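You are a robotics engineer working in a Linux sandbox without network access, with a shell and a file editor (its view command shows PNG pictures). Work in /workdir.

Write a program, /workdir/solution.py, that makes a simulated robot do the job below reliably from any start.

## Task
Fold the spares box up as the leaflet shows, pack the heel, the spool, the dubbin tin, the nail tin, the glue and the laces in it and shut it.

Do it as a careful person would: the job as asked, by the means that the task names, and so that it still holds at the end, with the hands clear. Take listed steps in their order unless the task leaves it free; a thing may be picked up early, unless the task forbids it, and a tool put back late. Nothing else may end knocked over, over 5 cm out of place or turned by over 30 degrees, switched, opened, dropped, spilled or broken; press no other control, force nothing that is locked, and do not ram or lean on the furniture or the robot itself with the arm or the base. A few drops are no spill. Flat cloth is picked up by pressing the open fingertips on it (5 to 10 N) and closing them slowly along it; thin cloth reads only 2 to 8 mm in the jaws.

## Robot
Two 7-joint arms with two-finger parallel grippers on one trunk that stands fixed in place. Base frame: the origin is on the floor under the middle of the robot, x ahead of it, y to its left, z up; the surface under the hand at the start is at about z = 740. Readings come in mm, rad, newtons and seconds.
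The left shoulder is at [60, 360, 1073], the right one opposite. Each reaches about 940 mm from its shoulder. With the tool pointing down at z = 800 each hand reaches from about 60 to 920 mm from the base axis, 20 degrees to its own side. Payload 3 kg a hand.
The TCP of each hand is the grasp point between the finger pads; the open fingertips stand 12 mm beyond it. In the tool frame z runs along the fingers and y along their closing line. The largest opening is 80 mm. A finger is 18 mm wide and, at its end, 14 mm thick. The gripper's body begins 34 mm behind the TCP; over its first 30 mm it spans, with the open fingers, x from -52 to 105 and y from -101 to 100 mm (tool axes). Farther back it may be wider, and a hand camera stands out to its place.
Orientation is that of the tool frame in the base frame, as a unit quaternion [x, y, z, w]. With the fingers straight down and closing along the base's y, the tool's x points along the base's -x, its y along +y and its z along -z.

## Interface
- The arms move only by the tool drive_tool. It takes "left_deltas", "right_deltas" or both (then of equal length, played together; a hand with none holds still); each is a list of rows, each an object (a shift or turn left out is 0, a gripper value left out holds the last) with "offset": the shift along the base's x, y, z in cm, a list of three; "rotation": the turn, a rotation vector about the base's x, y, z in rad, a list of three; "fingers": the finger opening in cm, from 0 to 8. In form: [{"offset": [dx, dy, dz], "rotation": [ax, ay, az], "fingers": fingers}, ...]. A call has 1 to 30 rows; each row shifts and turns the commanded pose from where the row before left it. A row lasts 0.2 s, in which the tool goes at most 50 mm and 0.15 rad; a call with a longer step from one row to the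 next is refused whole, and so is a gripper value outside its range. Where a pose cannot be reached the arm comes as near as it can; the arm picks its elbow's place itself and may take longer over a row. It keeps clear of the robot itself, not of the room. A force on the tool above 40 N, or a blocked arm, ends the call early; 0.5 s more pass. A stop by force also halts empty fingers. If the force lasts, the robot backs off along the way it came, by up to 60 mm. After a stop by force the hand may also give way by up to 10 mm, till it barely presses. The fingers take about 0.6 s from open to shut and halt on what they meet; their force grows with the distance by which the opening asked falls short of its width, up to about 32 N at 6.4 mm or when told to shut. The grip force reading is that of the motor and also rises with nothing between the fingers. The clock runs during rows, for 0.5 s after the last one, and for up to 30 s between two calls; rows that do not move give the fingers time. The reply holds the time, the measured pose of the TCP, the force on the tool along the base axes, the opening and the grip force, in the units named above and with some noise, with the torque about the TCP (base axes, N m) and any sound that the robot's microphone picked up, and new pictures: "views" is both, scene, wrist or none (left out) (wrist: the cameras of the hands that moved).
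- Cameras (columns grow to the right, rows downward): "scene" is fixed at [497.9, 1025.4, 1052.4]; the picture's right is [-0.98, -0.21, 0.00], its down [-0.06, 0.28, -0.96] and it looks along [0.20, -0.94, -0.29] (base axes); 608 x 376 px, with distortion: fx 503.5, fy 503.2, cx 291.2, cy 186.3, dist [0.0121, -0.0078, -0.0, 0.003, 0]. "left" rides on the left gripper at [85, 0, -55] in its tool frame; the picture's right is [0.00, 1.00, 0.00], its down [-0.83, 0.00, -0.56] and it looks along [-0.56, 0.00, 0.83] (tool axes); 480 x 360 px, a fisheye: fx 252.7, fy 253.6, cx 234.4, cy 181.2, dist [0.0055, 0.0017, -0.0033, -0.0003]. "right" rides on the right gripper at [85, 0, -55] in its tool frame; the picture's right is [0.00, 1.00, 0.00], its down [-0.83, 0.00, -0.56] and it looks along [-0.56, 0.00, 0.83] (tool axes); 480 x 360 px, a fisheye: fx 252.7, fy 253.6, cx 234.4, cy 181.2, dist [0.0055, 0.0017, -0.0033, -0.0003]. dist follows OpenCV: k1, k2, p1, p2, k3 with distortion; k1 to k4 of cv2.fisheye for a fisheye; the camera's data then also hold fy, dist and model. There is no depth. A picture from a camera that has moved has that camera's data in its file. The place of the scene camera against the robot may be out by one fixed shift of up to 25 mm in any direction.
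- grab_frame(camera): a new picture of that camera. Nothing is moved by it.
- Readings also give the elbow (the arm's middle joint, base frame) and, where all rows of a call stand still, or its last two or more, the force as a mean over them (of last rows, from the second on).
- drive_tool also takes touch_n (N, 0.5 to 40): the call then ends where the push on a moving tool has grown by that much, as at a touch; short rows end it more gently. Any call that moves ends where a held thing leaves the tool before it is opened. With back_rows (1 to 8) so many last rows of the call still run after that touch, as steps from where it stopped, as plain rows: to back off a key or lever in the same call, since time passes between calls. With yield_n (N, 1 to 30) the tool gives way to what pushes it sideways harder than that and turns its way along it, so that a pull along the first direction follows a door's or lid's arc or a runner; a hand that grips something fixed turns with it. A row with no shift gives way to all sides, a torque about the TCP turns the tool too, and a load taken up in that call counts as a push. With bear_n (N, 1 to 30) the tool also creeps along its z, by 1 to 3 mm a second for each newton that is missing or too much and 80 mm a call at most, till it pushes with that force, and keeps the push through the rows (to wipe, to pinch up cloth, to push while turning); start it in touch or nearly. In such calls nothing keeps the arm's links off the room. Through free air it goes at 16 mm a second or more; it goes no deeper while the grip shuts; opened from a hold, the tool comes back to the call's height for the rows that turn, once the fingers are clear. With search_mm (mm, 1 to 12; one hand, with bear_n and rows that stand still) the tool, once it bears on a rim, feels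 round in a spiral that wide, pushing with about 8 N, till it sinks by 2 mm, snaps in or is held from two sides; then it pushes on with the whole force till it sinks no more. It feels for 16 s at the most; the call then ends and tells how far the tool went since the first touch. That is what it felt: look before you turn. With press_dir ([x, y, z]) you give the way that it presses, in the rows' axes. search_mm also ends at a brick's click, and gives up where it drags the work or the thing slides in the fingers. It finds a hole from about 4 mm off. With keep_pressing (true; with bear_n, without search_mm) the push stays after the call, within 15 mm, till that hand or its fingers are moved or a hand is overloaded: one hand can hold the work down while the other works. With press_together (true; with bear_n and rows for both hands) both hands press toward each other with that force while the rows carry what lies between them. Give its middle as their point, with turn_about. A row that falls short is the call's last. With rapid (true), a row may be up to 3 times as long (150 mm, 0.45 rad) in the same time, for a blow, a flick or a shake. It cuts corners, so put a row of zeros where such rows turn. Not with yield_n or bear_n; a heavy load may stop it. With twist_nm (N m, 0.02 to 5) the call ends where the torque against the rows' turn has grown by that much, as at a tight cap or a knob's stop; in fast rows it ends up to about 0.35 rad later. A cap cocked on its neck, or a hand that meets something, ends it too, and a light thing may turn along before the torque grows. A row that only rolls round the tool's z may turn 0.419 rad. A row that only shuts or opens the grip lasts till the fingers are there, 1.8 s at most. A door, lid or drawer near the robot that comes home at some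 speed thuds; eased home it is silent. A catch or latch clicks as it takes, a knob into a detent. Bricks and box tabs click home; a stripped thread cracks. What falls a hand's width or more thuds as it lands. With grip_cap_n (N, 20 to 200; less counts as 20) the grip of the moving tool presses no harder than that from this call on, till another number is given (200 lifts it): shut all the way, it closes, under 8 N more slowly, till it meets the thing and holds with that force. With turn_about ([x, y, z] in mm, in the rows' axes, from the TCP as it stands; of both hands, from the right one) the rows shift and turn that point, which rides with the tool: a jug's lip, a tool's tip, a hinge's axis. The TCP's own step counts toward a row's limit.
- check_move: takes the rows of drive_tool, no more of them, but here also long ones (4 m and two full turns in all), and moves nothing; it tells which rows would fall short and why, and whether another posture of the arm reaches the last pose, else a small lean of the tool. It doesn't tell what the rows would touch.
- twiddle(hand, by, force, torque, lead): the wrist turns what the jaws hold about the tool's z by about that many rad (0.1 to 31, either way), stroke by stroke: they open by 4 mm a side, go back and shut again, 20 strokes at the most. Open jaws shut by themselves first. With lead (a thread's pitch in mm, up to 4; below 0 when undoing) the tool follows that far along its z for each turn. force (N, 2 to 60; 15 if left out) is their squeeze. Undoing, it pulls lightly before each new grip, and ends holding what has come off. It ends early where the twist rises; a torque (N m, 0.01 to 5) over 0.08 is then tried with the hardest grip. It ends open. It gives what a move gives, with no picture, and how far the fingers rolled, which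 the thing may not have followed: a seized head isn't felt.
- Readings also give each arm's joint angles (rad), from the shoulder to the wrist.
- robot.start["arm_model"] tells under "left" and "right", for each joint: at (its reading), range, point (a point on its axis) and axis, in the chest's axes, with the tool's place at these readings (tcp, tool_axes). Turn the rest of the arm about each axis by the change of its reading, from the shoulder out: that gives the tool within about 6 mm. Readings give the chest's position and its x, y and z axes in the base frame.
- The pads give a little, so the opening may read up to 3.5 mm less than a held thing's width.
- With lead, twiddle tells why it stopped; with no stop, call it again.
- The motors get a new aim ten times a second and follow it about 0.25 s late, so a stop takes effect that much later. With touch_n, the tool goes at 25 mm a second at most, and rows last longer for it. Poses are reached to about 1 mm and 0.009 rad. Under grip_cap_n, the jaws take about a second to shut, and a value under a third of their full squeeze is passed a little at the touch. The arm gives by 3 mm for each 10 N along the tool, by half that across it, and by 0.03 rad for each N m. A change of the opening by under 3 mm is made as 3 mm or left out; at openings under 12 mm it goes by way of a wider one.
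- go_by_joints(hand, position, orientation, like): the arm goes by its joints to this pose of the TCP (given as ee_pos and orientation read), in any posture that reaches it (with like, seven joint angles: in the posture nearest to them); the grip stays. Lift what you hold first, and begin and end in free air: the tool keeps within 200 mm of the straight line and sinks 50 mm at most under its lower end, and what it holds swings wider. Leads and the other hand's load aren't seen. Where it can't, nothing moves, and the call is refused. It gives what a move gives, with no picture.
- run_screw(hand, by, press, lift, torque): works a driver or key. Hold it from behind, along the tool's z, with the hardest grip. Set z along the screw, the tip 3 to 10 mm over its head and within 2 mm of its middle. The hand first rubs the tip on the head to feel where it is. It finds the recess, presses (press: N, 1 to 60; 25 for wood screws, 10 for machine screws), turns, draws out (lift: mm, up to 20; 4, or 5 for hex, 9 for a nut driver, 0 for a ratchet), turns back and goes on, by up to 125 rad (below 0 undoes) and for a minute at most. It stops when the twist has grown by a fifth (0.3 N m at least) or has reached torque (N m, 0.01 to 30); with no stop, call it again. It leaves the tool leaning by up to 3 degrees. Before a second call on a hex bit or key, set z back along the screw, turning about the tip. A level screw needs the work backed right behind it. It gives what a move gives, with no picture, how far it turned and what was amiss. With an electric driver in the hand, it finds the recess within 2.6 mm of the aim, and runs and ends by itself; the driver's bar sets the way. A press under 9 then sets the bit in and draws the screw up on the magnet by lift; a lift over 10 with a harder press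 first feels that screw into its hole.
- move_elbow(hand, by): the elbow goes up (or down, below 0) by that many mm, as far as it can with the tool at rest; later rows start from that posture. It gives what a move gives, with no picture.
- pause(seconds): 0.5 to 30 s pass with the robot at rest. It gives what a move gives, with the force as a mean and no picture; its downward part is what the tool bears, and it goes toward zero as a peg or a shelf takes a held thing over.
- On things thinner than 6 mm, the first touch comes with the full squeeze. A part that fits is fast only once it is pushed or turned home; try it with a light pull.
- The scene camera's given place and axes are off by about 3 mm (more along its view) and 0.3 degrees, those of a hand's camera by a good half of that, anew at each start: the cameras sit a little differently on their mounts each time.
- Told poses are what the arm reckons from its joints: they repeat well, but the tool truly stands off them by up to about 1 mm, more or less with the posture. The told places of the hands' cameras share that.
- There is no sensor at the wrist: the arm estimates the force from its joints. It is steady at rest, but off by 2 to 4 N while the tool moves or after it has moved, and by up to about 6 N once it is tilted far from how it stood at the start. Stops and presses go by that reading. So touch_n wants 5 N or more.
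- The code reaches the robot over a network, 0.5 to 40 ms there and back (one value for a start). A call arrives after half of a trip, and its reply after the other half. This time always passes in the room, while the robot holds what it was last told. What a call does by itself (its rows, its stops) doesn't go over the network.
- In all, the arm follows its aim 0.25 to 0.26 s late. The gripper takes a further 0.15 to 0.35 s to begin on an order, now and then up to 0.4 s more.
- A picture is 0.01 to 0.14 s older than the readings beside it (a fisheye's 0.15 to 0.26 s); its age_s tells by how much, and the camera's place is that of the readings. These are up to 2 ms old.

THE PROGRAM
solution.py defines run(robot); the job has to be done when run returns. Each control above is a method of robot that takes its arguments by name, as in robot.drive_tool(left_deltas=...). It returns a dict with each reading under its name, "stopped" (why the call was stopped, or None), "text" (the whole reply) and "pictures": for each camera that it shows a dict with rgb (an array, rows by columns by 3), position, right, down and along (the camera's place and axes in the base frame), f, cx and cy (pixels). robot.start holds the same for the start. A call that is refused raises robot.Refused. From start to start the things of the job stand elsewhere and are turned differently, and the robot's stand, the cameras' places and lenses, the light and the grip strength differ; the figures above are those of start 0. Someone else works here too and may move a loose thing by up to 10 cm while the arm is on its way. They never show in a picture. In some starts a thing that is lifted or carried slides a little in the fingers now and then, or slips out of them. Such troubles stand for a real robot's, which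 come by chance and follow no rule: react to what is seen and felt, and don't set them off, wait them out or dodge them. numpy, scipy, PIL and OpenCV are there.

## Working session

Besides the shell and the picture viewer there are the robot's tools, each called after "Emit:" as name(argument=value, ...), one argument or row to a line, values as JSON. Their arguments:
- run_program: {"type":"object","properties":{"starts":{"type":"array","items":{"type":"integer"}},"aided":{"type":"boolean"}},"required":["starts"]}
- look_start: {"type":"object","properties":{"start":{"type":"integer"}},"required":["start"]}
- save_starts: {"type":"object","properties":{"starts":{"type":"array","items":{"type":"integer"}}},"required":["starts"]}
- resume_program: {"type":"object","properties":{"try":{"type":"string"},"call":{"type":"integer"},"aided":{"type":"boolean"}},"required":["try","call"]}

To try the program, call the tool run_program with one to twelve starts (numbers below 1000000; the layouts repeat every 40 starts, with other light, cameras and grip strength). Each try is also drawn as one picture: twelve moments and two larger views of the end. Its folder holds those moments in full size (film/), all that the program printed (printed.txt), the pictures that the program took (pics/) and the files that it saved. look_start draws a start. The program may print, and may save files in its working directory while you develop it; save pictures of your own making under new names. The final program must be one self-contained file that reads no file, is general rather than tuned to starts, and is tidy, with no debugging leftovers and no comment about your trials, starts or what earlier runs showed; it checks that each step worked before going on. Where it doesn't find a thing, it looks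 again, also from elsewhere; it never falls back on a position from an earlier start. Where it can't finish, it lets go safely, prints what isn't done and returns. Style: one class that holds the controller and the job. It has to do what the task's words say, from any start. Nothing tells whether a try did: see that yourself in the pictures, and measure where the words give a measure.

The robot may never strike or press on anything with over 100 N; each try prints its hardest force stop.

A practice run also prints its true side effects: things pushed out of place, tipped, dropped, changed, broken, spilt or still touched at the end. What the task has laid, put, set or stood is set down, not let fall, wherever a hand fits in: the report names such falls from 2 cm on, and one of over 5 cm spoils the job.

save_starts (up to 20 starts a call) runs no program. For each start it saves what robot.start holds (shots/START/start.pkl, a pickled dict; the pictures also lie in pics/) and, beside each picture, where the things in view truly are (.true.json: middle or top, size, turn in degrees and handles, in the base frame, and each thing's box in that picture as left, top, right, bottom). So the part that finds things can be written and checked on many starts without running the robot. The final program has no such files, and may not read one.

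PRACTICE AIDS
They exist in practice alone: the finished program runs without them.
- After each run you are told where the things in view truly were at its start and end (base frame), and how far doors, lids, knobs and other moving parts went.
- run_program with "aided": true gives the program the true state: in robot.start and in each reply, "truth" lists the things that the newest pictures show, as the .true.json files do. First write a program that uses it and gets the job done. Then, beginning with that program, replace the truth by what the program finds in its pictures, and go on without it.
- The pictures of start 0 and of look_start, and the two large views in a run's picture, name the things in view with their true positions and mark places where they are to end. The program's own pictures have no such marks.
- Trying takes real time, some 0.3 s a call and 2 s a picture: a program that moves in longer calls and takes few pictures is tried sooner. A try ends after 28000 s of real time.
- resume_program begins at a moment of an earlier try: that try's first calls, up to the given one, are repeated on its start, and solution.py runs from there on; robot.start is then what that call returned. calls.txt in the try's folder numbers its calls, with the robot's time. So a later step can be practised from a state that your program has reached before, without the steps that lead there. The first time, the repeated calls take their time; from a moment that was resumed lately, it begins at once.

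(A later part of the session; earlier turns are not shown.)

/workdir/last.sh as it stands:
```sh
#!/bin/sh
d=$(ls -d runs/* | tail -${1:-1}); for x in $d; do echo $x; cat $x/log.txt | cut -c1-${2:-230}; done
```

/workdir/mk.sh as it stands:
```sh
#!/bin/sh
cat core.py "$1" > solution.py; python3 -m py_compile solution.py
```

```bash
cd /workdir && mkdir -p old && mv e?.py core.py old/ && cat > core.py <<'EOF'
import numpy as np, time
from scipy.spatial.transform import Rotation as Rot
DOWN = np.diag([-1., 1., -1.])
rad = np.radians
LOG = open('log.txt', 'w')
def print(*a): LOG.write(' '.join(str(x) for x in a)+'\n'); LOG.flush()
np.set_printoptions(precision=1, suppress=True, linewidth=200)
def V(*a): return np.array(a, float)
U, W, Z = np.eye(3)
L, Rt = 'left', 'right'
TIP = V(0, 0, 12)
def sin(a): return np.sin(rad(a))
def cos(a): return np.cos(rad(a))
def rot(axis, deg): return Rot.from_rotvec(np.array(axis)/np.linalg.norm(axis)*rad(deg)).as_matrix()
def ori(yaw, lean=0, toward=U): return rot(np.cross(Z, toward), lean) @ rot(Z, yaw) @ DOWN
def at(p, R, off=TIP): return np.array(p, float) - R @ off, R
class Core:
    def __init__(s, robot):
        s.robot = robot; s.r = robot.start; s.aim = {}; s.T = {}
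        for h in (L, Rt): s.sync(h)
        s.take(robot.start)
        s.c = V(0,0,740); s.B = np.eye(3)
    def take(s, r):
        s.r = r
        for t in r.get('truth', []): s.T[t['name'].replace('spares box ', '')] = t
        return r
    def frame(s):
        s.look()
        b = s.T['spares box']; s.c = V(b['centre'][0], b['centre'][1], 740); s.B = rot(Z, b['yaw'])
        ax = [np.array(t['pivot'])[:2] for t in (s.T['back wall'], s.T['front wall'])]
        print('frame', s.c, b['yaw'], 't=%.0f' % s.r['time_s'])
    def world(s, p, R): return s.c + s.B @ p, s.B @ R
    def local(s, p, R): return s.B.T @ (p - s.c), s.B.T @ R
    def read(s, h): return np.array(s.r[h+'_ee_pos']), Rot.from_quat(s.r[h+'_orientation']).as_matrix()
    def pose(s, h): return s.local(*s.read(h))
    def now(s, h): return s.local(*s.aim[h])
    def force(s, h): return s.B.T @ np.array(s.r[h+'_ft_force'])
    def sync(s, h): s.aim[h] = s.read(h)
    def drive(s, ways, mm=45, ang=.14, f=None, hold=0, **kw):
        rows = {h: [] for h in ways}
        for i in range(len(next(iter(ways.values())))):
            seg = {}; n = 1
            for h, w in ways.items():
                p, R = s.world(*w[i][:2]); p0, R0 = s.aim[h]
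                d = p - p0; a = Rot.from_matrix(R @ R0.T).as_rotvec()
                seg[h] = d, a; s.aim[h] = p, R
                n = max(n, int(np.ceil(max(np.linalg.norm(d)/mm, np.linalg.norm(a)/ang)-1e-6)))
            for h, (d, a) in seg.items():
                rows[h] += [{'offset': list(d/n/10), 'rotation': list(a/n)} for _ in range(n)]
                if len(ways[h][i]) > 2: rows[h][-n]['fingers'] = ways[h][i][2]/10
        for h in rows:
            rows[h] += [{'offset': [0,0,0]} for _ in range(hold)]
            if f is not None: rows[h][0]['fingers'] = f/10
        n = len(next(iter(rows.values())))
        views = kw.pop('views', None)
        if 'press_dir' in kw: kw['press_dir'] = list(s.B @ kw['press_dir'])
        for i in range(0, n, 30):
            k = dict(kw)
            if views and i+30 >= n: k['views'] = views
            s.take(s.robot.drive_tool(**{h+'_deltas': r[i:i+30] for h, r in rows.items()}, **k))
            if s.r['stopped']:
                if 'as was asked' not in s.r['stopped']: print('  STOP', s.r['stopped'])
                break
        if s.r['stopped'] or 'bear_n' in kw or 'yield_n' in kw:
            for h in ways: s.sync(h)
        return s.r
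    def go(s, h, *poses, **kw): return s.drive({h: poses}, **kw)
    def by(s, h, d, **kw):
        p, R = s.now(h); return s.go(h, (p+np.array(d), R), **kw)
    def over(s, goals, z=170, **kw):
        ways = {}
        for h, (p, R) in goals.items():
            p0, R0 = s.now(h); top = max(z, p[2])
            ways[h] = [(V(*p0[:2], max(top, p0[2])), R0), (V(*p[:2], top), R), (p, R)]
        return s.drive(ways, **kw)
    def park(s, h):
        sg = 1 if h == L else -1
        s.over({h: s.local(V(450, 60+sg*380, 1000), DOWN)})
    def look(s, cam='scene'):
        r = s.robot.grab_frame(camera=cam)
        for t in r.get('truth', []): s.T[t['name'].replace('spares box ', '')] = t
        return r
    def angles(s):
        return ' '.join(''.join(w[0] for w in n.split()).upper()+('d' if n=='lid' else 'l' if n=='lid flap' else '')+'=%.0f' % t['now'] for n, t in sorted(s.T.items()) if abs(t.get('now', 0)) > .9)
    def log(s, tag, *hs):
        b = s.T.get('spares box', {})
        print(tag, *[f'{h[0]}{s.pose(h)[0]} F{s.force(h)}' for h in hs], 'S' if s.r['stopped'] else '', '|', s.angles(), '|', '%d %d %d y%d t%d' % (*b['centre'], b['yaw'], b['tilt']) if b else '', s.r.get('sound', ''))
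    def touch(s, h, d=(0,0,-15), n=5, mm=2): return s.by(h, d, touch_n=n, mm=mm)
    def hold(s, h, p, R, n=20, f=0):
        s.over({h: at(V(*p, 14+f/8), R)}, f=f)
        s.touch(h, (0,0,-25), mm=3)
        s.by(h, (0,0,0), bear_n=n, keep_pressing=True, hold=3, press_dir=-Z)
    def drag(s, x, y, h=L):
        s.frame(); s.hold(h, (0, 0), ori(0), n=10, f=80); s.log('held', h)
        p, R = s.now(h)
        s.go(h, (V(*s.local(V(x, y, 0), R)[0][:2], p[2]), s.B.T @ s.B.T @ s.B @ R @ np.eye(3) if False else s.B.T @ R), mm=15, ang=.05, bear_n=10, press_dir=-Z); s.log('dragged', h)
        s.by(h, (0,0,100)); s.frame()
def arc(hinge, out, a, r, under=0): return hinge + (out*cos(a) + Z*sin(a))*r + (out*sin(a) - Z*cos(a))*under
def pad(p, out, yaw, lean, w): return at(p, ori(yaw, lean, out), TIP + ori(yaw).T @ out*w/2)
def flank(p, out, yaw, lean): return at(p, ori(yaw, lean, out), TIP - ori(yaw).T @ out*8.5)
EOF
cat > e8.py <<'EOF'
def ears(s, su):
    S = {L: 1, Rt: -1}; w = 54; Lr = 59.5
    hinge = {h: V(su*130, 83.5*g, 1.5) for h, g in S.items()}
    e = {h: V(0,0,0) for h in S}
    def P(h, a, c, lean, dz=0): return pad(arc(hinge[h], W*S[h], a, Lr-c) + e[h] + Z*dz, W*S[h], 0, lean, w)
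    s.over({h: P(h, 0, -5, 4, 6) for h in S}, f=w)
    for h in S:
        s.touch(h); e[h][2] = (s.now(h)[0] - P(h, 0, -5, 4)[0])[2] + .1
    print(e)
    for stage, (top, lean0) in enumerate(((16, 4), (60, 9))):
        dz = 11*(sin(lean0)-sin(4))
        s.drive({h: [P(h, 0, -5, lean0, dz)] for h in S}, mm=8, hold=2)
        f0 = {h: s.force(h) for h in S}; c = 2.5
        for k in range(4):
            s.drive({h: [P(h, 0, c, lean0, dz)] for h in S}, mm=2.5, hold=2)
            n = np.mean([(s.force(h)-f0[h])[1]*S[h] for h in S]); s.log(f'c={c:.1f} n={n:.1f}', L, Rt)
            if n > 5.5: break
            c += np.clip((7.5-n)/3.5, .5, 2)
        for a0, a1 in ((0, top/2), (top/2, top)):
            s.drive({h: [P(h, a, c*np.interp(a, [0, 30, 60], [1, .9, .6]), min(lean0+stage*a*.5, 30), dz) for a in np.linspace(a0, a1, 5)[1:]] for h in S}, mm=3+2*stage, hold=1); s.log(f'up {a1}', L, Rt)
        s.drive({h: [(s.now(h)[0] + W*S[h]*(14+25*stage), s.now(h)[1])] for h in S}, mm=8); s.log('off')
    def Q(h, a, r=42): return flank(arc(hinge[h], W*S[h], a, r, 1.5), W*S[h], -90*S[h], np.interp(a, [0, 60, 170], [30, 30, 20]))
    def Q0(h, z, v=150): return flank(V(su*130, v*S[h], z), W*S[h], -90*S[h], 30)
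    s.over({h: Q0(h, 19) for h in S}, z=80, f=0); s.log('flank', L, Rt)
    s.drive({h: [Q0(h, 19, 140), Q0(h, 30, 118), Q(h, 60)] for h in S}, mm=6); s.log('60', L, Rt)
    for a0, a1 in ((60, 110), (110, 165)):
        s.drive({h: [Q(h, a) for a in np.linspace(a0, a1, 6)[1:]] for h in S}, mm=8, hold=2); s.log(f'{a1}', L, Rt)
    s.drive({h: [Q(h, a) for a in np.linspace(165, 70, 8)[1:]] for h in S}, mm=12); s.log('back')
    s.drive({h: [(s.now(h)[0] + W*S[h]*25 + Z*30, s.now(h)[1])] for h in S}, hold=3, views='both'); s.log('rest')
def run(robot):
    s = Core(robot); s.frame()
    s.drag(s.c[0], 100)
    for su in (-1, 1):
        ears(s, su); s.frame()
EOF
./mk.sh e8.py
```

```text
(no output)
```

Emit:
run_program(
  starts=[30,20,25],
  aided=true,
)

```text
start 30: the program ran to its end; ended at 93 s after 60 calls; force stops 1, the hardest at 40 N; side effects: none; picture: runs/012_start30/film.png
truly, at the start (base frame, mm): spares box middle [512.0, 126.0, 741.0], turned 11.0 degrees; heel middle [706.0, -129.0, 748.0], turned -102.0 degrees; spares box inside top [512.0, 127.0, 743.0], turned 11.0 degrees; spool middle [673.0, -286.0, 751.0], turned -104.0 degrees; dubbin tin middle [553.0, -304.0, 748.0], turned 21.0 degrees; nail tin middle [582.0, -145.0, 748.0], turned -157.0 degrees; glue middle [404.0, -170.0, 749.0], turned -44.0 degrees; laces middle [547.0, -221.0, 749.0], turned -9.0 degrees; spares box right side middle [648.0, 152.0, 741.0], turned to 0.0 degrees (shut 90.0, open 0.0); spares box back wall middle [491.0, 237.0, 741.0], turned to -0.0 degrees (shut 90.0, open 0.0); spares box right back ear middle [627.0, 262.0, 741.0], turned to 0.0 degrees (shut 90.0, open 0.0); spares box front wall middle [534.0, 15.0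, 741.0], turned to -0.0 degrees (shut 90.0, open 0.0); spares box right front ear middle [669.0, 41.0, 741.0], turned to -0.0 degrees (shut 90.0, open 0.0); spares box wall top middle [539.0, -15.0, 741.0], turned to -0.0 degrees (shut 90.0, open 0.0); spares box left side middle [377.0, 100.0, 741.0], turned to 0.0 degrees (shut 90.0, open 0.0); spares box inner wall middle [545.0, -44.0, 741.0], turned to -0.0 degrees (shut 90.0, open 0.0)
truly, at the end (base frame, mm): spares box middle [511.0, 132.0, 742.0], turned 10.0 degrees; heel middle [706.0, -129.0, 748.0], turned -102.0 degrees; spares box inside top [511.0, 134.0, 743.0], turned 10.0 degrees; spool middle [673.0, -286.0, 751.0], turned -104.0 degrees; dubbin tin middle [553.0, -304.0, 748.0], turned 21.0 degrees; nail tin middle [582.0, -145.0, 748.0], turned -157.0 degrees; glue middle [404.0, -170.0, 749.0], turned -44.0 degrees; laces middle [547.0, -221.0, 749.0], turned -9.0 degrees; spares box right back ear middle [628.0, 267.0, 742.0], turned to -0.0 degrees (shut 90.0, open 0.0); spares box right front ear middle [666.0, 45.0, 742.0], turned to 0.0 degrees (shut 90.0, open 0.0); spares box right lid wing middle [599.0, 375.0, 742.0], turned to -0.0 degrees (shut 90.0, open 0.0); spares box wall top middle [536.0, -9.0, 742.0], turned to 0.0 degrees (shut 90.0, open 0.0); spares box right side middle [648.0, 156.0, 742.0], turned to 0.0 degrees (shut 90.0, open 0.0); spares box inner wall middle [541.0, -38.0, 742.0], turned to -0.0 degrees (shut 90.0, open 0.0); spares box front wall middle [531.0, 21.0, 742.0], turned to 0.0 degrees (shut 90.0, open 0.0); spares box back wall middle [492.0, 244.0, 742.0], turned to 0.0 degrees (shut 90.0, open 0.0)
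truly, parts that move: spares box right side turns from 90 (shut) to 0 (open) degrees: 0 at the start, 0 to 0.1 on the way, 0 at the end; spares box back wall turns from 90 (shut) to 0 (open) degrees: -0 at the start, -0 to -0 on the way, 0 at the end; spares box right back ear turns from 90 (shut) to 0 (open) degrees: 0 at the start, 0 to 0.1 on the way, -0 at the end; spares box front wall turns from 90 (shut) to 0 (open) degrees: -0 at the start, -0 to 0.1 on the way, 0 at the end; spares box right front ear turns from 90 (shut) to 0 (open) degrees: -0 at the start, -0 to -0 on the way, 0 at the end; spares box wall top turns from 90 (shut) to 0 (open) degrees: -0 at the start, -0 to -0 on the way, 0 at the end; spares box left side turns from 90 (shut) to 0 (open) degrees: 0 at the start, 0 to 0.1 on the way, -0 at the end; spares box inner wall turns from 90 (shut) to 0 (open) degrees: -0 at the start, -0 to -0 on the way, -0 at the end

start 20: the program ran to its end; ended at 94 s after 60 calls; force stops 0; side effects: none; picture: runs/012_start20/film.png
truly, at the start (base frame, mm): spares box middle [645.0, 107.0, 741.0], turned -8.0 degrees; heel middle [835.0, -292.0, 748.0], turned 89.0 degrees; spares box inside top [645.0, 109.0, 743.0], turned -8.0 degrees; spool middle [630.0, -179.0, 751.0], turned 96.0 degrees; dubbin tin middle [699.0, -207.0, 748.0], turned -157.0 degrees; nail tin middle [899.0, -376.0, 748.0], turned 111.0 degrees; glue middle [671.0, -334.0, 749.0], turned -151.0 degrees; laces middle [574.0, -322.0, 749.0], turned 61.0 degrees; spares box back wall middle [661.0, 219.0, 741.0], turned to -0.0 degrees (shut 90.0, open 0.0); spares box inner wall middle [620.0, -63.0, 741.0], turned to -0.0 degrees (shut 90.0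, open 0.0); spares box right side middle [782.0, 87.0, 741.0], turned to 0.0 degrees (shut 90.0, open 0.0); spares box front wall middle [628.0, -5.0, 741.0], turned to -0.0 degrees (shut 90.0, open 0.0); spares box left side middle [508.0, 127.0, 741.0], turned to 0.0 degrees (shut 90.0, open 0.0); spares box wall top middle [624.0, -34.0, 741.0], turned to -0.0 degrees (shut 90.0, open 0.0); spares box right back ear middle [798.0, 199.0, 741.0], turned to 0.0 degrees (shut 90.0, open 0.0); spares box left back ear middle [525.0, 239.0, 741.0], turned to 0.0 degrees (shut 90.0, open 0.0)
truly, at the end (base frame, mm): spares box middle [647.0, 117.0, 742.0], turned -8.0 degrees; heel middle [835.0, -292.0, 748.0], turned 89.0 degrees; spares box inside top [647.0, 119.0, 743.0], turned -8.0 degrees; spool middle [630.0, -179.0, 751.0], turned 96.0 degrees; dubbin tin middle [699.0, -207.0, 748.0], turned -157.0 degrees; nail tin middle [899.0, -376.0, 748.0], turned 111.0 degrees; glue middle [671.0, -334.0, 749.0], turned -151.0 degrees; laces middle [574.0, -322.0, 749.0], turned 61.0 degrees; spares box right back ear middle [799.0, 210.0, 742.0], turned to -0.0 degrees (shut 90.0, open 0.0); spares box right front ear middle [769.0, -13.0, 742.0], turned to 0.1 degrees (shut 90.0, open 0.0); spares box right lid wing middle [804.0, 322.0, 742.0], turned to -0.0 degrees (shut 90.0, open 0.0); spares box wall top middle [628.0, -25.0, 742.0], turned to -0.0 degrees (shut 90.0, open 0.0); spares box right side middle [784.0, 98.0, 742.0], turned to 0.0 degrees (shut 90.0, open 0.0); spares box inner wall middle [624.0, -54.0, 742.0], turned to -0.0 degrees (shut 90.0, open 0.0); spares box front wall middle [632.0, 5.0, 742.0], turned to 0.0 degrees (shut 90.0,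 open 0.0); spares box back wall middle [663.0, 229.0, 742.0], turned to -0.0 degrees (shut 90.0, open 0.0)
truly, parts that move: spares box back wall turns from 90 (shut) to 0 (open) degrees: -0 at the start, -0 to -0 on the way, -0 at the end; spares box inner wall turns from 90 (shut) to 0 (open) degrees: -0 at the start, -0 to -0 on the way, -0 at the end; spares box right side turns from 90 (shut) to 0 (open) degrees: 0 at the start, 0 to 0 on the way, 0 at the end; spares box front wall turns from 90 (shut) to 0 (open) degrees: -0 at the start, -0 to -0 on the way, 0 at the end; spares box left side turns from 90 (shut) to 0 (open) degrees: 0 at the start, 0 to 0 on the way, 0 at the end; spares box wall top turns from 90 (shut) to 0 (open) degrees: -0 at the start, -0 to -0 on the way, -0 at the end; spares box right back ear turns from 90 (shut) to 0 (open) degrees: 0 at the start, 0 to 0 on the way, -0 at the end; spares box left back ear turns from 90 (shut) to 0 (open) degrees: 0 at the start, 0 to 0 on the way, 0 at the end

start 25: the program ran to its end; ended at 95 s after 60 calls; force stops 1, the hardest at 40 N; side effects: none; picture: runs/012_start25/film.png
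truly, at the start (base frame, mm): spares box middle [547.0, 175.0, 741.0], turned 4.0 degrees; heel middle [661.0, -84.0, 748.0], turned -75.0 degrees; spares box inside top [547.0, 176.0, 743.0], turned 4.0 degrees; spool middle [450.0, -274.0, 751.0], turned -110.0 degrees; dubbin tin middle [614.0, -225.0, 748.0], turned 166.0 degrees; nail tin middle [803.0, -208.0, 748.0], turned -138.0 degrees; glue middle [492.0, -135.0, 749.0], turned 87.0 degrees; laces middle [698.0, -216.0, 749.0], turned -7.0 degrees; spares box right side middle [685.0, 185.0, 741.0], turned to 0.0 degrees (shut 90.0, open 0.0); spares box right front ear middle [693.0, 73.0, 741.0], turned to -0.0 degrees (shut 90.0, open 0.0); spares box front wall middle [555.0, 62.0, 741.0], turned to -0.0 degrees (shut 90.0, open 0.0); spares box wall top middle [558.0, 32.0, 741.0], turned to -0.0 degrees (shut 90.0, open 0.0); spares box inner wall middle [560.0, 3.0, 741.0], turned to -0.0 degrees (shut 90.0, open 0.0); spares box right back ear middle [676.0, 297.0, 741.0], turned to 0.0 degrees (shut 90.0, open 0.0); leaflet middle [904.0, 130.0, 873.0], turned -90.0 degrees; spares box back wall middle [538.0, 287.0, 741.0], turned to -0.0 degrees (shut 90.0, open 0.0)
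truly, at the end (base frame, mm): spares box middle [548.0, 183.0, 742.0], turned 4.0 degrees; heel middle [661.0, -84.0, 748.0], turned -75.0 degrees; spares box inside top [547.0, 185.0, 743.0], turned 4.0 degrees; spool middle [450.0, -274.0, 751.0], turned -110.0 degrees; dubbin tin middle [614.0, -225.0, 748.0], turned 166.0 degrees; nail tin middle [803.0, -208.0, 748.0], turned -138.0 degrees; glue middle [492.0, -135.0, 749.0], turned 87.0 degrees; laces middle [698.0, -216.0, 749.0], turned -7.0 degrees; spares box right back ear middle [676.0, 306.0, 742.0], turned to -0.0 degrees (shut 90.0, open 0.0); spares box right front ear middle [694.0, 82.0, 742.0], turned to 0.3 degrees (shut 90.0, open 0.0); spares box right lid wing middle [657.0, 417.0, 742.0], turned to -0.0 degrees (shut 90.0, open 0.0); spares box right side middle [685.0, 194.0, 742.0], turned to 0.0 degrees (shut 90.0, open 0.0); spares box wall top middle [559.0, 41.0, 742.0], turned to -0.0 degrees (shut 90.0, open 0.0); spares box inner wall middle [561.0, 11.0, 742.0], turned to -0.0 degrees (shut 90.0, open 0.0); spares box front wall middle [556.0, 70.0, 742.0], turned to 0.0 degrees (shut 90.0, open 0.0); spares box back wall middle [539.0, 296.0, 742.0], turned to -0.0 degrees (shut 90.0, open 0.0)
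truly, parts that move: spares box right side turns from 90 (shut) to 0 (open) degrees: 0 at the start, 0 to 0.1 on the way, 0 at the end; spares box right front ear turns from 90 (shut) to 0 (open) degrees: -0 at the start, -0 to 0.3 on the way, 0.3 at the end; spares box front wall turns from 90 (shut) to 0 (open) degrees: -0 at the start, -0 to -0 on the way, 0 at the end; spares box wall top turns from 90 (shut) to 0 (open) degrees: -0 at the start, -0 to -0 on the way, -0 at the end; spares box inner wall turns from 90 (shut) to 0 (open) degrees: -0 at the start, -0 to -0 on the way, -0 at the end; spares box right back ear turns from 90 (shut) to 0 (open) degrees: 0 at the start, 0 to 0.2 on the way, -0 at the end; spares box back wall turns from 90 (shut) to 0 (open) degrees: -0 at the start, -0 to -0 on the way, -0 at the end; spares box left side turns from 90 (shut) to 0 (open) degrees: 0 at the start, 0 to 0.1 on the way, -0 at the end
```

```bash
cd /workdir && ./last.sh 3
```

```text
runs/012_start20
frame [645. 107. 740.] -8.0 t=0
frame [645. 107. 740.] -8.0 t=0
held l[ 0.1  0.  15.3] F[-4.3  1.1  9.1]  |  | 645 107 741 y-8 t0 
dragged l[ 2.  -5.8 15.3] F[-0.5  2.9 10.5]  |  | 645 104 741 y-8 t0 
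frame [645. 104. 740.] -8.0 t=8
{'left': array([0. , 0. , 2.4]), 'right': array([ 0. ,  0. , -0.1])}
c=2.5 n=0.6 l[-129.9  113.9   18.3] F[0.9 1.2 0.6] r[-130.2 -114.2   15. ] F[ 1.2 -2.2 -2.3]  |  | 646 107 742 y-8 t0 
c=4.5 n=0.3 l[-130.2  111.7   18.5] F[ 1.  -0.1  0.8] r[-129.4 -112.6   15. ] F[ 1.2 -2.9 -1.2]  |  | 646 108 742 y-8 t0 
c=6.5 n=0.7 l[-129.8  110.7   18.3] F[1.1 0.3 0.9] r[-130.3 -110.7   15. ] F[ 1.  -3.3 -1.1]  |  | 646 109 742 y-9 t0 
c=8.4 n=0.9 l[-129.9  108.6   18.4] F[1.3 0.7 0.2] r[-130.2 -108.7   15. ] F[ 0.7 -3.4 -0.3]  |  | 647 111 742 y-9 t0 
up 8.0 l[-130.2  105.9   24.4] F[1.1 0.6 0.9] r[-129.8 -106.2   21.6] F[ 1.8 -2.3 -1.1]  |  | 647 112 741 y-9 t0 
up 16 l[-129.6  104.9   31.8] F[0.6 0.3 0.5] r[-130.3 -105.5   29.1] F[ 0.5 -1.  -1.5]  |  | 647 112 741 y-9 t0 
off  |  | 647 112 741 y-9 t0 
c=2.5 n=2.3 l[-129.3  116.1   21. ] F[1.1 3.5 1.9] r[-130.3 -116.    18.5] F[ 1.  -1.1 -0.9]  |  | 647 112 742 y-9 t0 
c=4.0 n=1.7 l[-129.5  114.1   21.3] F[0.1 0.2 1.9] r[-130.7 -114.7   18.5] F[ 1.6 -3.2  0.6]  |  | 648 111 742 y-9 t0 
c=5.7 n=1.9 l[-129.   112.2   21.3] F[0.4 2.  2.6] r[-130.5 -112.7   18.5] F[ 0.8 -1.8 -0.5]  |  | 648 111 742 y-9 t0 
c=7.3 n=1.6 l[-129.7  110.8   21.4] F[1.6 0.2 2.6] r[-130.  -111.1   18.6] F[ 0.3 -3.   1.2]  |  | 648 111 741 y-9 t0 
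up 30.0 l[-129.3  108.2   52.6] F[ 1.7  1.5 -1.1] r[-130.4 -108.4   49.6] F[-0.  -1.2 -1.9]  |  | 648 111 742 y-9 t0 
up 60 l[-129.6   92.6   75.4] F[1.2 0.6 0.2] r[-130.7  -93.4   72.6] F[-1.2 -1.1 -2.7]  |  | 648 111 742 y-9 t0 
off  |  | 648 111 742 y-9 t0 
flank l[-129.4  163.    25.2] F[ 1.9 -0.   0.7] r[-131.1 -163.4   24.9] F[ 0.9 -1.  -0.3]  |  | 648 111 742 y-9 t0 
60 l[-129.2  119.3   43.4] F[2.2 1.2 0.1] r[-130.7 -119.    42.5] F[ 2.  -1.8 -2.8]  |  | 648 111 742 y-9 t0 
110 l[-129.3   83.    48.4] F[ 1.4  0.7 -0.7] r[-131.1  -83.6   47.9] F[ 1.4 -0.6 -0.9]  |  | 648 111 742 y-9 t0 
165 l[-128.7   55.5   21.9] F[ 1.4  1.7 -1.1] r[-131.2  -55.4   21.3] F[ 0.3 -0.9 -1.1]  |  | 648 111 742 y-9 t0 
back  |  | 648 111 742 y-9 t0 
rest  |  | 648 111 742 y-9 t0 
frame [648. 111. 740.] -9.0 t=50
{'left': array([0. , 0. , 2.7]), 'right': array([ 0. ,  0. , -0.1])}
c=2.5 n=1.0 l[129.9 114.2  18.2] F[ 0.5  1.  -1.4] r[ 129.7 -114.9   15.4] F[ 1.3 -1.4 -1.5]  |  | 648 112 742 y-9 t0 
c=4.3 n=1.6 l[130.4 113.1  18.4] F[1.6 1.4 0. ] r[ 129.8 -112.9   15.1] F[ 1.1 -2.2 -1.2]  |  | 648 114 742 y-8 t0 
c=6.0 n=1.3 l[130.2 111.2  18.5] F[ 0.6  0.6 -0.8] r[ 130.2 -110.7   15.5] F[ 0.6 -2.3 -1.7]  |  | 648 116 742 y-8 t0 
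c=7.8 n=1.2 l[129.6 109.6  18.4] F[-0.3  0.6 -0.7] r[ 129.6 -109.6   15.3] F[ 0.3 -2.2 -1.7]  |  | 648 116 742 y-8 t0 
up 8.0 l[129.7 107.5  25. ] F[-0.3  0.5 -0.7] r[ 130.2 -107.4   21.6] F[ 0.5 -1.6 -2.2]  |  | 648 118 742 y-8 t0 
up 16 l[130.1 106.1  31.5] F[ 2.1 -0.1 -1.6] r[ 129.8 -106.2   28.4] F[ 0.6 -0.7 -1.7]  |  | 648 118 742 y-8 t0 
off  |  | 648 118 742 y-8 t0 
c=2.5 n=1.6 l[130.2 116.2  21.4] F[2.5 1.4 1.7] r[ 130.  -116.3   18.5] F[ 0.9 -3.6  0.1]  |  | 648 118 742 y-8 t0 
c=4.2 n=1.3 l[130.1 114.4  21.1] F[1.1 0.8 1.9] r[ 130.  -114.1   18.5] F[ 0.7 -3.6  0. ]  |  | 648 118 741 y-8 t0 
c=6.0 n=0.7 l[129.3 112.9  21.5] F[-0.2  1.   0.5] r[ 130.  -112.3   18.5] F[ 1.4 -2.2  0.2]  |  | 647 117 741 y-8 t0 
c=7.9 n=0.8 l[129.3 110.8  21.5] F[1.8 1.4 1.8] r[ 129.3 -110.3   18.4] F[ 0.5 -2.  -0.3]  |  | 647 117 742 y-8 t0 
up 30.0 l[130.3 108.1  52.9] F[ 0.7  0.5 -0.3] r[ 130.2 -108.3   49.5] F[ 0.3  0.5 -2.4]  |  | 647 117 742 y-8 t0 
up 60 l[129.9  93.7  74.7] F[ 1.5  1.6 -0.5] r[130.  -93.1  72.1] F[-0.9 -1.1 -0.5]  |  | 647 117 742 y-8 t0 
off  |  | 647 117 742 y-8 t0 
flank l[129.6 164.1  24.2] F[1.5 0.3 0.4] r[ 130.2 -163.7   24.5] F[-0.3 -0.6 -0.9]  |  | 647 117 742 y-8 t0 
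60 l[130.  119.3  43.1] F[ 1.6  1.1 -1.7] r[ 129.5 -119.6   42.6] F[ 0.4 -1.  -2.9]  |  | 647 117 742 y-8 t0 
110 l[129.2  83.9  48.3] F[ 1.2  0.5 -0.7] r[130.  -84.5  48.2] F[ 0.1  1.3 -1.1]  |  | 647 117 742 y-8 t0 
165 l[129.7  56.   21.6] F[ 0.1 -1.  -0.8] r[129.7 -56.9  21.4] F[ 0.1 -0.1 -1.9]  |  | 647 117 742 y-8 t0 
back  |  | 647 117 742 y-8 t0 
rest  |  | 647 117 742 y-8 t0 
frame [647. 117. 740.] -8.0 t=94
runs/012_start25
frame [547. 175. 740.] 4.0 t=0
frame [547. 175. 740.] 4.0 t=0
held l[ 0.5 -0.3 15.5] F[-0.9  2.2  9.2]  |  | 547 175 741 y4 t0 
  STOP stopped in row 3 (left hand): the force on the tool passed its limit at 40 N (the readings are from after the stop); the commanded pose is now the measured one
dragged l[  0.6 -11.6  15.5] F[-0.3 -1.3  1.7] S |  | 548 169 741 y4 t0 
frame [548. 169. 740.] 4.0 t=8
{'left': array([0. , 0. , 2.7]), 'right': array([0., 0., 0.])}
c=2.5 n=0.8 l[-129.7  114.2   18.5] F[-0.1 -0.5  0.9] r[-129.7 -114.4   15.5] F[-0.3 -0.6 -1. ]  |  | 548 172 742 y4 t0 
c=4.4 n=0.6 l[-129.4  112.4   18.5] F[-0.4 -0.2  0.6] r[-129.4 -112.7   15.6] F[-0.8  0.2 -0.6]  |  | 548 173 742 y4 t0 
c=6.4 n=1.1 l[-129.9  110.    18.2] F[-0.2  0.4  0.8] r[-129.7 -110.7   15.5] F[-0.1 -0.2 -1.3]  |  | 548 174 742 y3 t0 
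c=8.2 n=2.2 l[-129.8  108.7   18.5] F[0.1 1.1 1.6] r[-129.5 -108.5   15.5] F[ 0.1 -1.7  0.2]  |  | 548 176 742 y3 t0 
up 8.0 l[-129.9  107.3   25. ] F[ 0.3 -0.1 -0.9] r[-129.2 -107.3   22.4] F[ 1.1 -1.5 -0.5]  |  | 548 177 742 y3 t0 
up 16 l[-129.8  105.7   31.6] F[-0.   1.4 -0.3] r[-129.1 -106.2   29.3] F[-0.7 -1.8 -0.5]  |  | 548 177 742 y3 t0 
off  |  | 548 177 742 y3 t0 
c=2.5 n=1.0 l[-130.   116.1   21.8] F[ 1.7  0.9 -1.5] r[-129.5 -116.1   18.7] F[-0.3 -1.9  2.9]  |  | 548 176 742 y3 t0 
c=4.4 n=1.0 l[-129.8  113.6   21.5] F[ 1.5  1.9 -0.1] r[-129.9 -114.5   18.8] F[ 0.5 -0.8  1.6]  |  | 549 176 742 y3 t0 
c=6.2 n=0.6 l[-130.5  111.3   21.9] F[ 1.3  1.6 -0.5] r[-130.  -111.5   18.9] F[ 0.3 -0.3  1.2]  |  | 549 176 742 y3 t0 
c=8.2 n=1.9 l[-130.3  110.5   21.6] F[1.2 1.9 1. ] r[-129.2 -110.4   18.7] F[-0.1 -2.6  2.7]  |  | 549 176 742 y3 t0 
up 30.0 l[-130.1  106.9   53.2] F[ 2.4 -1.7 -0.6] r[-129.2 -107.6   49.7] F[ 0.2 -1.1 -1.3]  |  | 549 176 742 y3 t0 
up 60 l[-129.8   92.9   75.2] F[ 1.5 -1.1 -0.6] r[-129.1  -92.7   72.7] F[ 1.3 -0.1 -0.3]  |  | 549 176 742 y3 t0 
off  |  | 549 176 742 y3 t0 
flank l[-129.7  163.1   25.4] F[ 3.2 -0.5  1.7] r[-129.4 -163.1   25.2] F[-1.8 -1.4 -0.9]  |  | 549 176 742 y3 t0 
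60 l[-129.8  118.8   43.4] F[ 1.9 -0.1  1.2] r[-130.  -119.2   43.1] F[ 0.4 -2.1 -0.8]  |  | 549 176 742 y3 t0 
110 l[-130.4   83.1   48.9] F[2.4 0.8 0. ] r[-129.3  -83.2   48.7] F[-0.4 -1.6  0.1]  |  | 549 176 742 y3 t0 
165 l[-130.5   55.4   22.4] F[ 1.9 -3.  -1.1] r[-129.6  -55.7   22.1] F[-0.2 -1.1  0.7]  |  | 549 176 742 y3 t0 
back  |  | 549 176 742 y3 t0 
rest  |  | 549 176 742 y3 t0 
frame [549. 176. 740.] 3.0 t=51
{'left': array([0. , 0. , 2.6]), 'right': array([0. , 0. , 0.1])}
c=2.5 n=1.3 l[130.4 114.6  18. ] F[0.6 1.3 0.2] r[ 130.  -114.7   15.5] F[-0.3 -1.8 -0.3]  |  | 548 178 742 y3 t0 
c=4.3 n=1.0 l[130.2 112.7  18.1] F[1.4 1.3 0.2] r[ 130.9 -112.6   15.4] F[-0.5 -1.1 -0.6]  |  | 548 179 742 y4 t0 
c=6.1 n=0.8 l[129.7 110.3  18.2] F[1.4 0.4 1. ] r[ 130.1 -110.7   15.7] F[ 0.3 -1.6  0.1]  |  | 548 181 742 y4 t0 
c=8.0 n=0.4 l[130.  109.4  17.9] F[ 0.8 -0.1  0.4] r[ 129.9 -108.7   15.6] F[-0.2 -1.3  0.7]  |  | 547 182 742 y4 t0 
up 8.0 l[129.9 107.   24.4] F[ 1.5 -0.7 -0.6] r[ 130.3 -107.    23.1] F[0.5 0.3 0.7]  |  | 548 184 742 y4 t0 
up 16 l[129.8 105.1  31.2] F[1.1 0.1 0.1] r[ 130.1 -106.    28.9] F[ 1.  -1.1 -0.7]  |  | 548 184 742 y4 t0 
off  |  | 548 184 742 y4 t0 
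c=2.5 n=1.2 l[129.9 115.7  21.1] F[ 1.1  0.6 -0.7] r[ 130.7 -115.6   18.8] F[-0.9 -1.  -0.8]  |  | 548 184 742 y4 t0 
c=4.3 n=1.3 l[129.5 113.6  21.4] F[ 0.   0.7 -0.5] r[ 130.7 -114.1   18.7] F[-0.9 -1.2 -0.9]  |  | 548 183 742 y4 t0 
c=6.1 n=1.5 l[130.  112.7  21.4] F[ 1.4  1.2 -0.6] r[ 130.1 -111.7   18.9] F[-0.  -0.9  0.7]  |  | 548 183 742 y4 t0 
c=7.8 n=1.5 l[129.4 110.   21.4] F[2.1 1.4 0. ] r[ 130.2 -111.    18.8] F[ 0.4 -0.8  1.2]  |  | 548 183 742 y4 t0 
up 30.0 l[129.6 107.3  52.9] F[ 3.  -0.5  0. ] r[ 131.1 -108.1   50.2] F[ 0.3 -0.5 -2.2]  |  | 548 183 742 y4 t0 
up 60 l[129.1  92.8  74.9] F[ 0.3 -0.2 -0.2] r[131.  -93.   73.2] F[-0.  -0.8  0.1]  |  | 548 183 742 y4 t0 
off  |  | 548 183 742 y4 t0 
flank l[129.8 163.4  25.2] F[ 2.5 -0.1  1.1] r[ 130.1 -163.1   25.4] F[-1.  -0.3  0.9]  |  | 548 183 742 y4 t0 
60 l[129.4 118.6  42.3] F[4.1 0.1 0.4] r[ 130.3 -118.7   42.8] F[-0.8  0.1 -0.9]  |  | 548 183 742 y4 t0 
110 l[129.3  83.1  48.1] F[ 1.7 -0.9  3.2] r[130.2 -82.7  48.2] F[-0.2 -1.3 -1.3]  |  | 548 183 742 y4 t0 
165 l[129.8  55.3  21.7] F[3.4 0.2 1.6] r[130.2 -55.5  21.8] F[ 0.4 -0.2  1. ]  |  | 548 183 742 y4 t0 
back  |  | 548 183 742 y4 t0 
rest  |  | 548 183 742 y4 t0 
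frame [548. 183. 740.] 4.0 t=95
runs/012_start30
frame [512. 126. 740.] 11.0 t=0
frame [512. 126. 740.] 11.0 t=0
held l[ 0.1 -0.5 15.4] F[-1.9  2.  10. ]  |  | 513 126 741 y11 t0 
  STOP stopped in row 4 (left hand): the force on the tool passed its limit at 40 N (the readings are from after the stop); the commanded pose is now the measured one
dragged l[ -3.  -18.1  15.6] F[-0.4  1.5  0.7] S |  | 513 118 741 y10 t0 
frame [513. 118. 740.] 10.0 t=8
{'left': array([0. , 0. , 2.8]), 'right': array([0. , 0. , 0.1])}
c=2.5 n=0.3 l[-130.4  114.5   18.5] F[-0.1 -0.3 -1.3] r[-129.9 -114.4   15.5] F[-0.5 -1.4 -0.3]  |  | 513 119 742 y9 t0 
c=4.5 n=0.2 l[-130.6  112.5   18.2] F[ 0.5 -0.9 -1.7] r[-130.1 -111.7   15.6] F[-1.8 -1.8  0.6]  |  | 513 121 742 y9 t0 
c=6.5 n=-0.5 l[-130.4  110.5   18.3] F[-0.5 -1.3 -0.7] r[-129.5 -110.3   15.5] F[-0.9 -0.9  0. ]  |  | 513 123 742 y9 t0 
c=8.5 n=0.6 l[-130.6  108.4   18.3] F[-0.6 -0.6 -0.6] r[-130.4 -108.1   15.6] F[-0.8 -2.3  0.1]  |  | 513 124 742 y9 t0 
up 8.0 l[-130.7  106.3   25.2] F[-0.4 -0.6 -0.6] r[-130.1 -105.9   22.3] F[-0.  -0.7  0.2]  |  | 513 126 742 y8 t0 
up 16 l[-130.4  105.    31.7] F[-0.1  0.  -1.1] r[-129.9 -105.    29. ] F[-1.3 -0.6  0.2]  |  | 513 126 742 y8 t0 
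off  |  | 513 126 742 y8 t0 
c=2.5 n=1.5 l[-130.9  115.8   21.5] F[ 1.1 -0.6 -0.7] r[-129.7 -115.5   19. ] F[-1.2 -2.1  1. ]  |  | 513 125 742 y9 t0 
c=4.2 n=1.0 l[-130.6  113.8   21.8] F[-0.2 -0.9 -0.8] r[-129.5 -113.3   19.1] F[-0.4 -1.3  0.8]  |  | 513 125 742 y9 t0 
c=6.1 n=1.6 l[-130.9  111.7   21.6] F[ 0. -1. -2.] r[-129.2 -111.4   19. ] F[ 0.3 -2.7  1.4]  |  | 513 125 742 y9 t0 
c=7.8 n=1.5 l[-130.3  111.    21.5] F[ 0.1 -1.4 -1.8] r[-130.  -110.    18.9] F[ 0.1 -3.   0.8]  |  | 513 125 742 y9 t0 
up 30.0 l[-131.   107.4   53.1] F[-0.6  0.  -1.2] r[-129.9 -107.7   50. ] F[-0.1 -1.7 -0.7]  |  | 513 125 742 y9 t0 
up 60 l[-130.6   92.9   75.1] F[-0.  -1.2 -3.2] r[-130.2  -92.6   73. ] F[-0.5 -2.1 -0.8]  |  | 513 125 742 y9 t0 
off  |  | 513 125 742 y9 t0 
flank l[-131.9  163.8   24.8] F[-1.7 -0.7 -0.2] r[-129.1 -164.3   24.3] F[-1.  -2.2  1.6]  |  | 513 125 742 y9 t0 
60 l[-131.4  119.9   43.5] F[-1.   0.7 -1.6] r[-129.6 -119.3   42.8] F[ 0.1 -2.8 -0.1]  |  | 513 125 742 y9 t0 
110 l[-131.1   83.6   49. ] F[-1.5  0.5 -2.2] r[-129.3  -83.3   48.8] F[ 0.1 -2.1 -0.4]  |  | 513 125 742 y9 t0 
165 l[-130.9   56.2   21.8] F[-0.8 -0.6 -0.7] r[-129.9  -55.8   22.4] F[ 0.9 -2.   2. ]  |  | 513 125 742 y9 t0 
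back  |  | 513 125 742 y9 t0 
rest  |  | 513 125 742 y9 t0 
frame [513. 125. 740.] 9.0 t=50
{'left': array([0. , 0. , 2.6]), 'right': array([0. , 0. , 0.3])}
c=2.5 n=1.3 l[130.2 114.8  17.8] F[-0.1 -0.3 -0.9] r[ 129.7 -114.2   15.9] F[-0.  -2.7  0.4]  |  | 512 127 742 y9 t0 
c=4.3 n=1.2 l[130.1 112.6  17.9] F[-0.2 -0.5 -2. ] r[ 129.9 -112.1   15.9] F[-1.  -2.8  0.2]  |  | 512 129 742 y9 t0 
c=6.1 n=1.3 l[129.8 110.   18.1] F[-1.3 -0.2 -0.4] r[ 129.5 -111.1   15.9] F[-0.4 -2.6  0.6]  |  | 512 130 742 y9 t0 
c=7.8 n=0.4 l[129.6 108.6  17.8] F[-0.4 -1.5 -1.5] r[ 129.6 -108.8   15.9] F[ 0.7 -2.2  1.4]  |  | 511 132 742 y10 t0 
up 8.0 l[129.7 106.6  24.5] F[ 0.  -1.1 -3.2] r[ 129.8 -106.7   22.6] F[ 0.  -1.1 -0.5]  |  | 511 133 742 y10 t0 
up 16 l[130.4 105.2  31.4] F[-0.4 -1.  -2.2] r[ 129.5 -105.7   29. ] F[ 0.8 -0.9 -0.3]  |  | 511 133 742 y10 t0 
off  |  | 511 133 742 y10 t0 
c=2.5 n=1.5 l[130.3 115.5  21.5] F[-1.6  1.  -1.1] r[ 129.6 -115.8   19.3] F[-0.1 -2.2  0.8]  |  | 511 133 742 y10 t0 
c=4.2 n=1.2 l[129.8 114.2  21.5] F[-0.7 -0.5 -2.2] r[ 129.5 -113.7   19.3] F[-0.5 -3.  -0.2]  |  | 511 133 742 y10 t0 
c=6.0 n=0.6 l[129.8 111.5  21.6] F[-1.  -0.5 -0.7] r[ 130.1 -111.8   19.2] F[-1.4 -1.8 -0.1]  |  | 511 133 742 y10 t0 
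c=8.0 n=1.4 l[129.8 109.7  21.6] F[-0.7  0.1  0.2] r[ 129.3 -110.2   19.3] F[ 1.1 -2.9  0.9]  |  | 511 132 742 y10 t0 
up 30.0 l[129.8 107.4  52.5] F[-0.6 -1.8 -1.9] r[ 130.1 -106.9   50. ] F[ 0.  -1.8  0. ]  |  | 511 132 742 y10 t0 
up 60 l[129.8  92.8  75.3] F[-2.3 -1.4 -0.9] r[129.3 -92.7  72.8] F[ 0.8 -2.8  0. ]  |  | 511 132 742 y10 t0 
off  |  | 511 132 742 y10 t0 
flank l[129.9 163.9  24.4] F[-1.9 -2.5 -0.6] r[ 129.6 -163.3   25.1] F[-0.9 -1.7  0.8]  |  | 511 132 742 y10 t0 
60 l[129.6 119.2  43.1] F[-0.1 -1.2 -1.9] r[ 129.7 -119.1   43.5] F[ 0.3 -2.4  0. ]  |  | 511 132 742 y10 t0 
110 l[130.2  83.7  49. ] F[-0.8 -1.1 -2.8] r[129.8 -83.6  48.5] F[ 0.  -1.8  0.1]  |  | 511 132 742 y10 t0 
165 l[130.1  55.9  22.1] F[ 0.1  0.7 -1. ] r[129.6 -56.3  22.4] F[ 0.3 -1.3  0. ]  |  | 511 132 742 y10 t0 
back  |  | 511 132 742 y10 t0 
rest  |  | 511 132 742 y10 t0 
frame [511. 132. 740.] 10.0 t=93
```

```bash
cd /workdir
python3 - <<'EOF'
import re
s=open('/workdir/core.py').read()
a=s.index('    def drag('); b=s.index('def arc(')
s=s[:a]+s[b:]
s=s.replace("        ax = [np.array(t['pivot'])[:2] for t in (s.T['back wall'], s.T['front wall'])]\n","")
s=s.replace("""*[f'{h[0]}{s.pose(h)[0]} F{s.force(h)}' for h in hs]""","""*[h[0]+'%.0f,%.0f,%.1f F%.0f,%.0f,%.0f' % (*s.pose(h)[0], *s.force(h)) for h in hs]""")
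s+='''
def ears(s, su):
    S = {L: 1, Rt: -1}; w = 54; Lr = 59.5
    hinge = {h: V(su*144, 83.5*g, 1.5) for h, g in S.items()}
    e = {h: V(0,0,0) for h in S}
    def P(h, a, c, lean, dz=0): return pad(arc(hinge[h], W*S[h], a, Lr-c) + e[h] + Z*dz, W*S[h], 0, lean, w)
    s.over({h: P(h, 0, -4, 4, 6) for h in S}, f=w)
    for h in S:
        s.touch(h, (0,0,-10)); e[h][2] = (s.now(h)[0] - P(h, 0, -4, 4)[0])[2] + .1
    print('dz', [round(v[2], 1) for v in e.values()])
    for stage, (top, lean0) in enumerate(((16, 4), (60, 9))):
        dz = 11*(sin(lean0)-sin(4))
        s.drive({h: [P(h, 0, -4, lean0, dz)] for h in S}, mm=8, hold=2)
        f0 = {h: s.force(h) for h in S}; c = 2.5
        for k in range(4):
            s.drive({h: [P(h, 0, c, lean0, dz)] for h in S}, mm=2.5, hold=2)
            n = np.mean([(s.force(h)-f0[h])[1]*S[h] for h in S])
            if n > 5.5: break
            c += np.clip((7.5-n)/3.5, .5, 2)
        s.drive({h: [P(h, a, c*np.interp(a, [0, 30, 60], [1, .9, .6]), min(lean0+stage*a*.5, 30), dz) for a in np.linspace(0, top, 9)[1:]] for h in S}, mm=3+2*stage, hold=1); s.log(f'c={c:.1f} n={n:.1f} up', L, Rt)
        s.drive({h: [(s.now(h)[0] + W*S[h]*(14+25*stage), s.now(h)[1])] for h in S}, mm=8); s.log('off')
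    hinge = {h: V(su*135, 83.5*g, 1.5) for h, g in S.items()}
    def Q(h, a, r=42): return flank(arc(hinge[h], W*S[h], a, r, 1.5), W*S[h], -90*S[h], np.interp(a, [0, 60, 170], [25, 25, 15]))
    def Q0(h, z, v=150): return flank(V(su*135, v*S[h], z), W*S[h], -90*S[h], 25)
    s.over({h: Q0(h, 14) for h in S}, z=80, f=0)
    s.drive({h: [Q0(h, 14, 135), Q0(h, 25, 115), Q(h, 60)] for h in S}, mm=6); s.log('60', L, Rt)
    s.drive({h: [Q(h, a) for a in np.linspace(60, 165, 11)[1:]] for h in S}, mm=8, hold=2); s.log('165', L, Rt)
    s.drive({h: [Q(h, a) for a in np.linspace(165, 70, 8)[1:]] for h in S}, mm=12)
    s.drive({h: [(s.now(h)[0] + W*S[h]*25 + Z*30, s.now(h)[1])] for h in S}, hold=3); s.log('rest')
def drag(s, x, y):
    s.park(Rt); s.frame()
    s.over({L: at(V(-137, 83.5, 22), ori(0))}, f=50)
    s.by(L, (0,0,0), f=0, hold=3); s.log('pinch %.1f' % s.r['left_width'], L)
    grip = s.now(L); c0, B0 = s.c, s.B
    ways = []
    yaw = np.degrees(np.arctan2(B0[1, 0], B0[0, 0]))
    for t in np.linspace(0, 1, 5)[1:]:
        c, B = c0 + (V(x, y, 740)-c0)*t, rot(Z, yaw*(1-t))
        ways.append(s.local(c + B@grip[0], B@grip[1]))
    s.go(L, *ways, mm=12, ang=.04, hold=2); s.log('dragged', L)
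    s.by(L, (0,0,0), f=40, hold=3); s.by(L, (0,0,100)); s.frame()
'''
open('/workdir/core.py','w').write(s)
EOF
cat > e8.py <<'EOF'
def run(robot):
    s = Core(robot); s.frame()
    ears(s, -1)
    drag(s, s.c[0]-(50 if s.c[0] < 600 else 30), 110)
    ears(s, 1); s.frame()
EOF
./mk.sh e8.py
```

```text
(no output)
```

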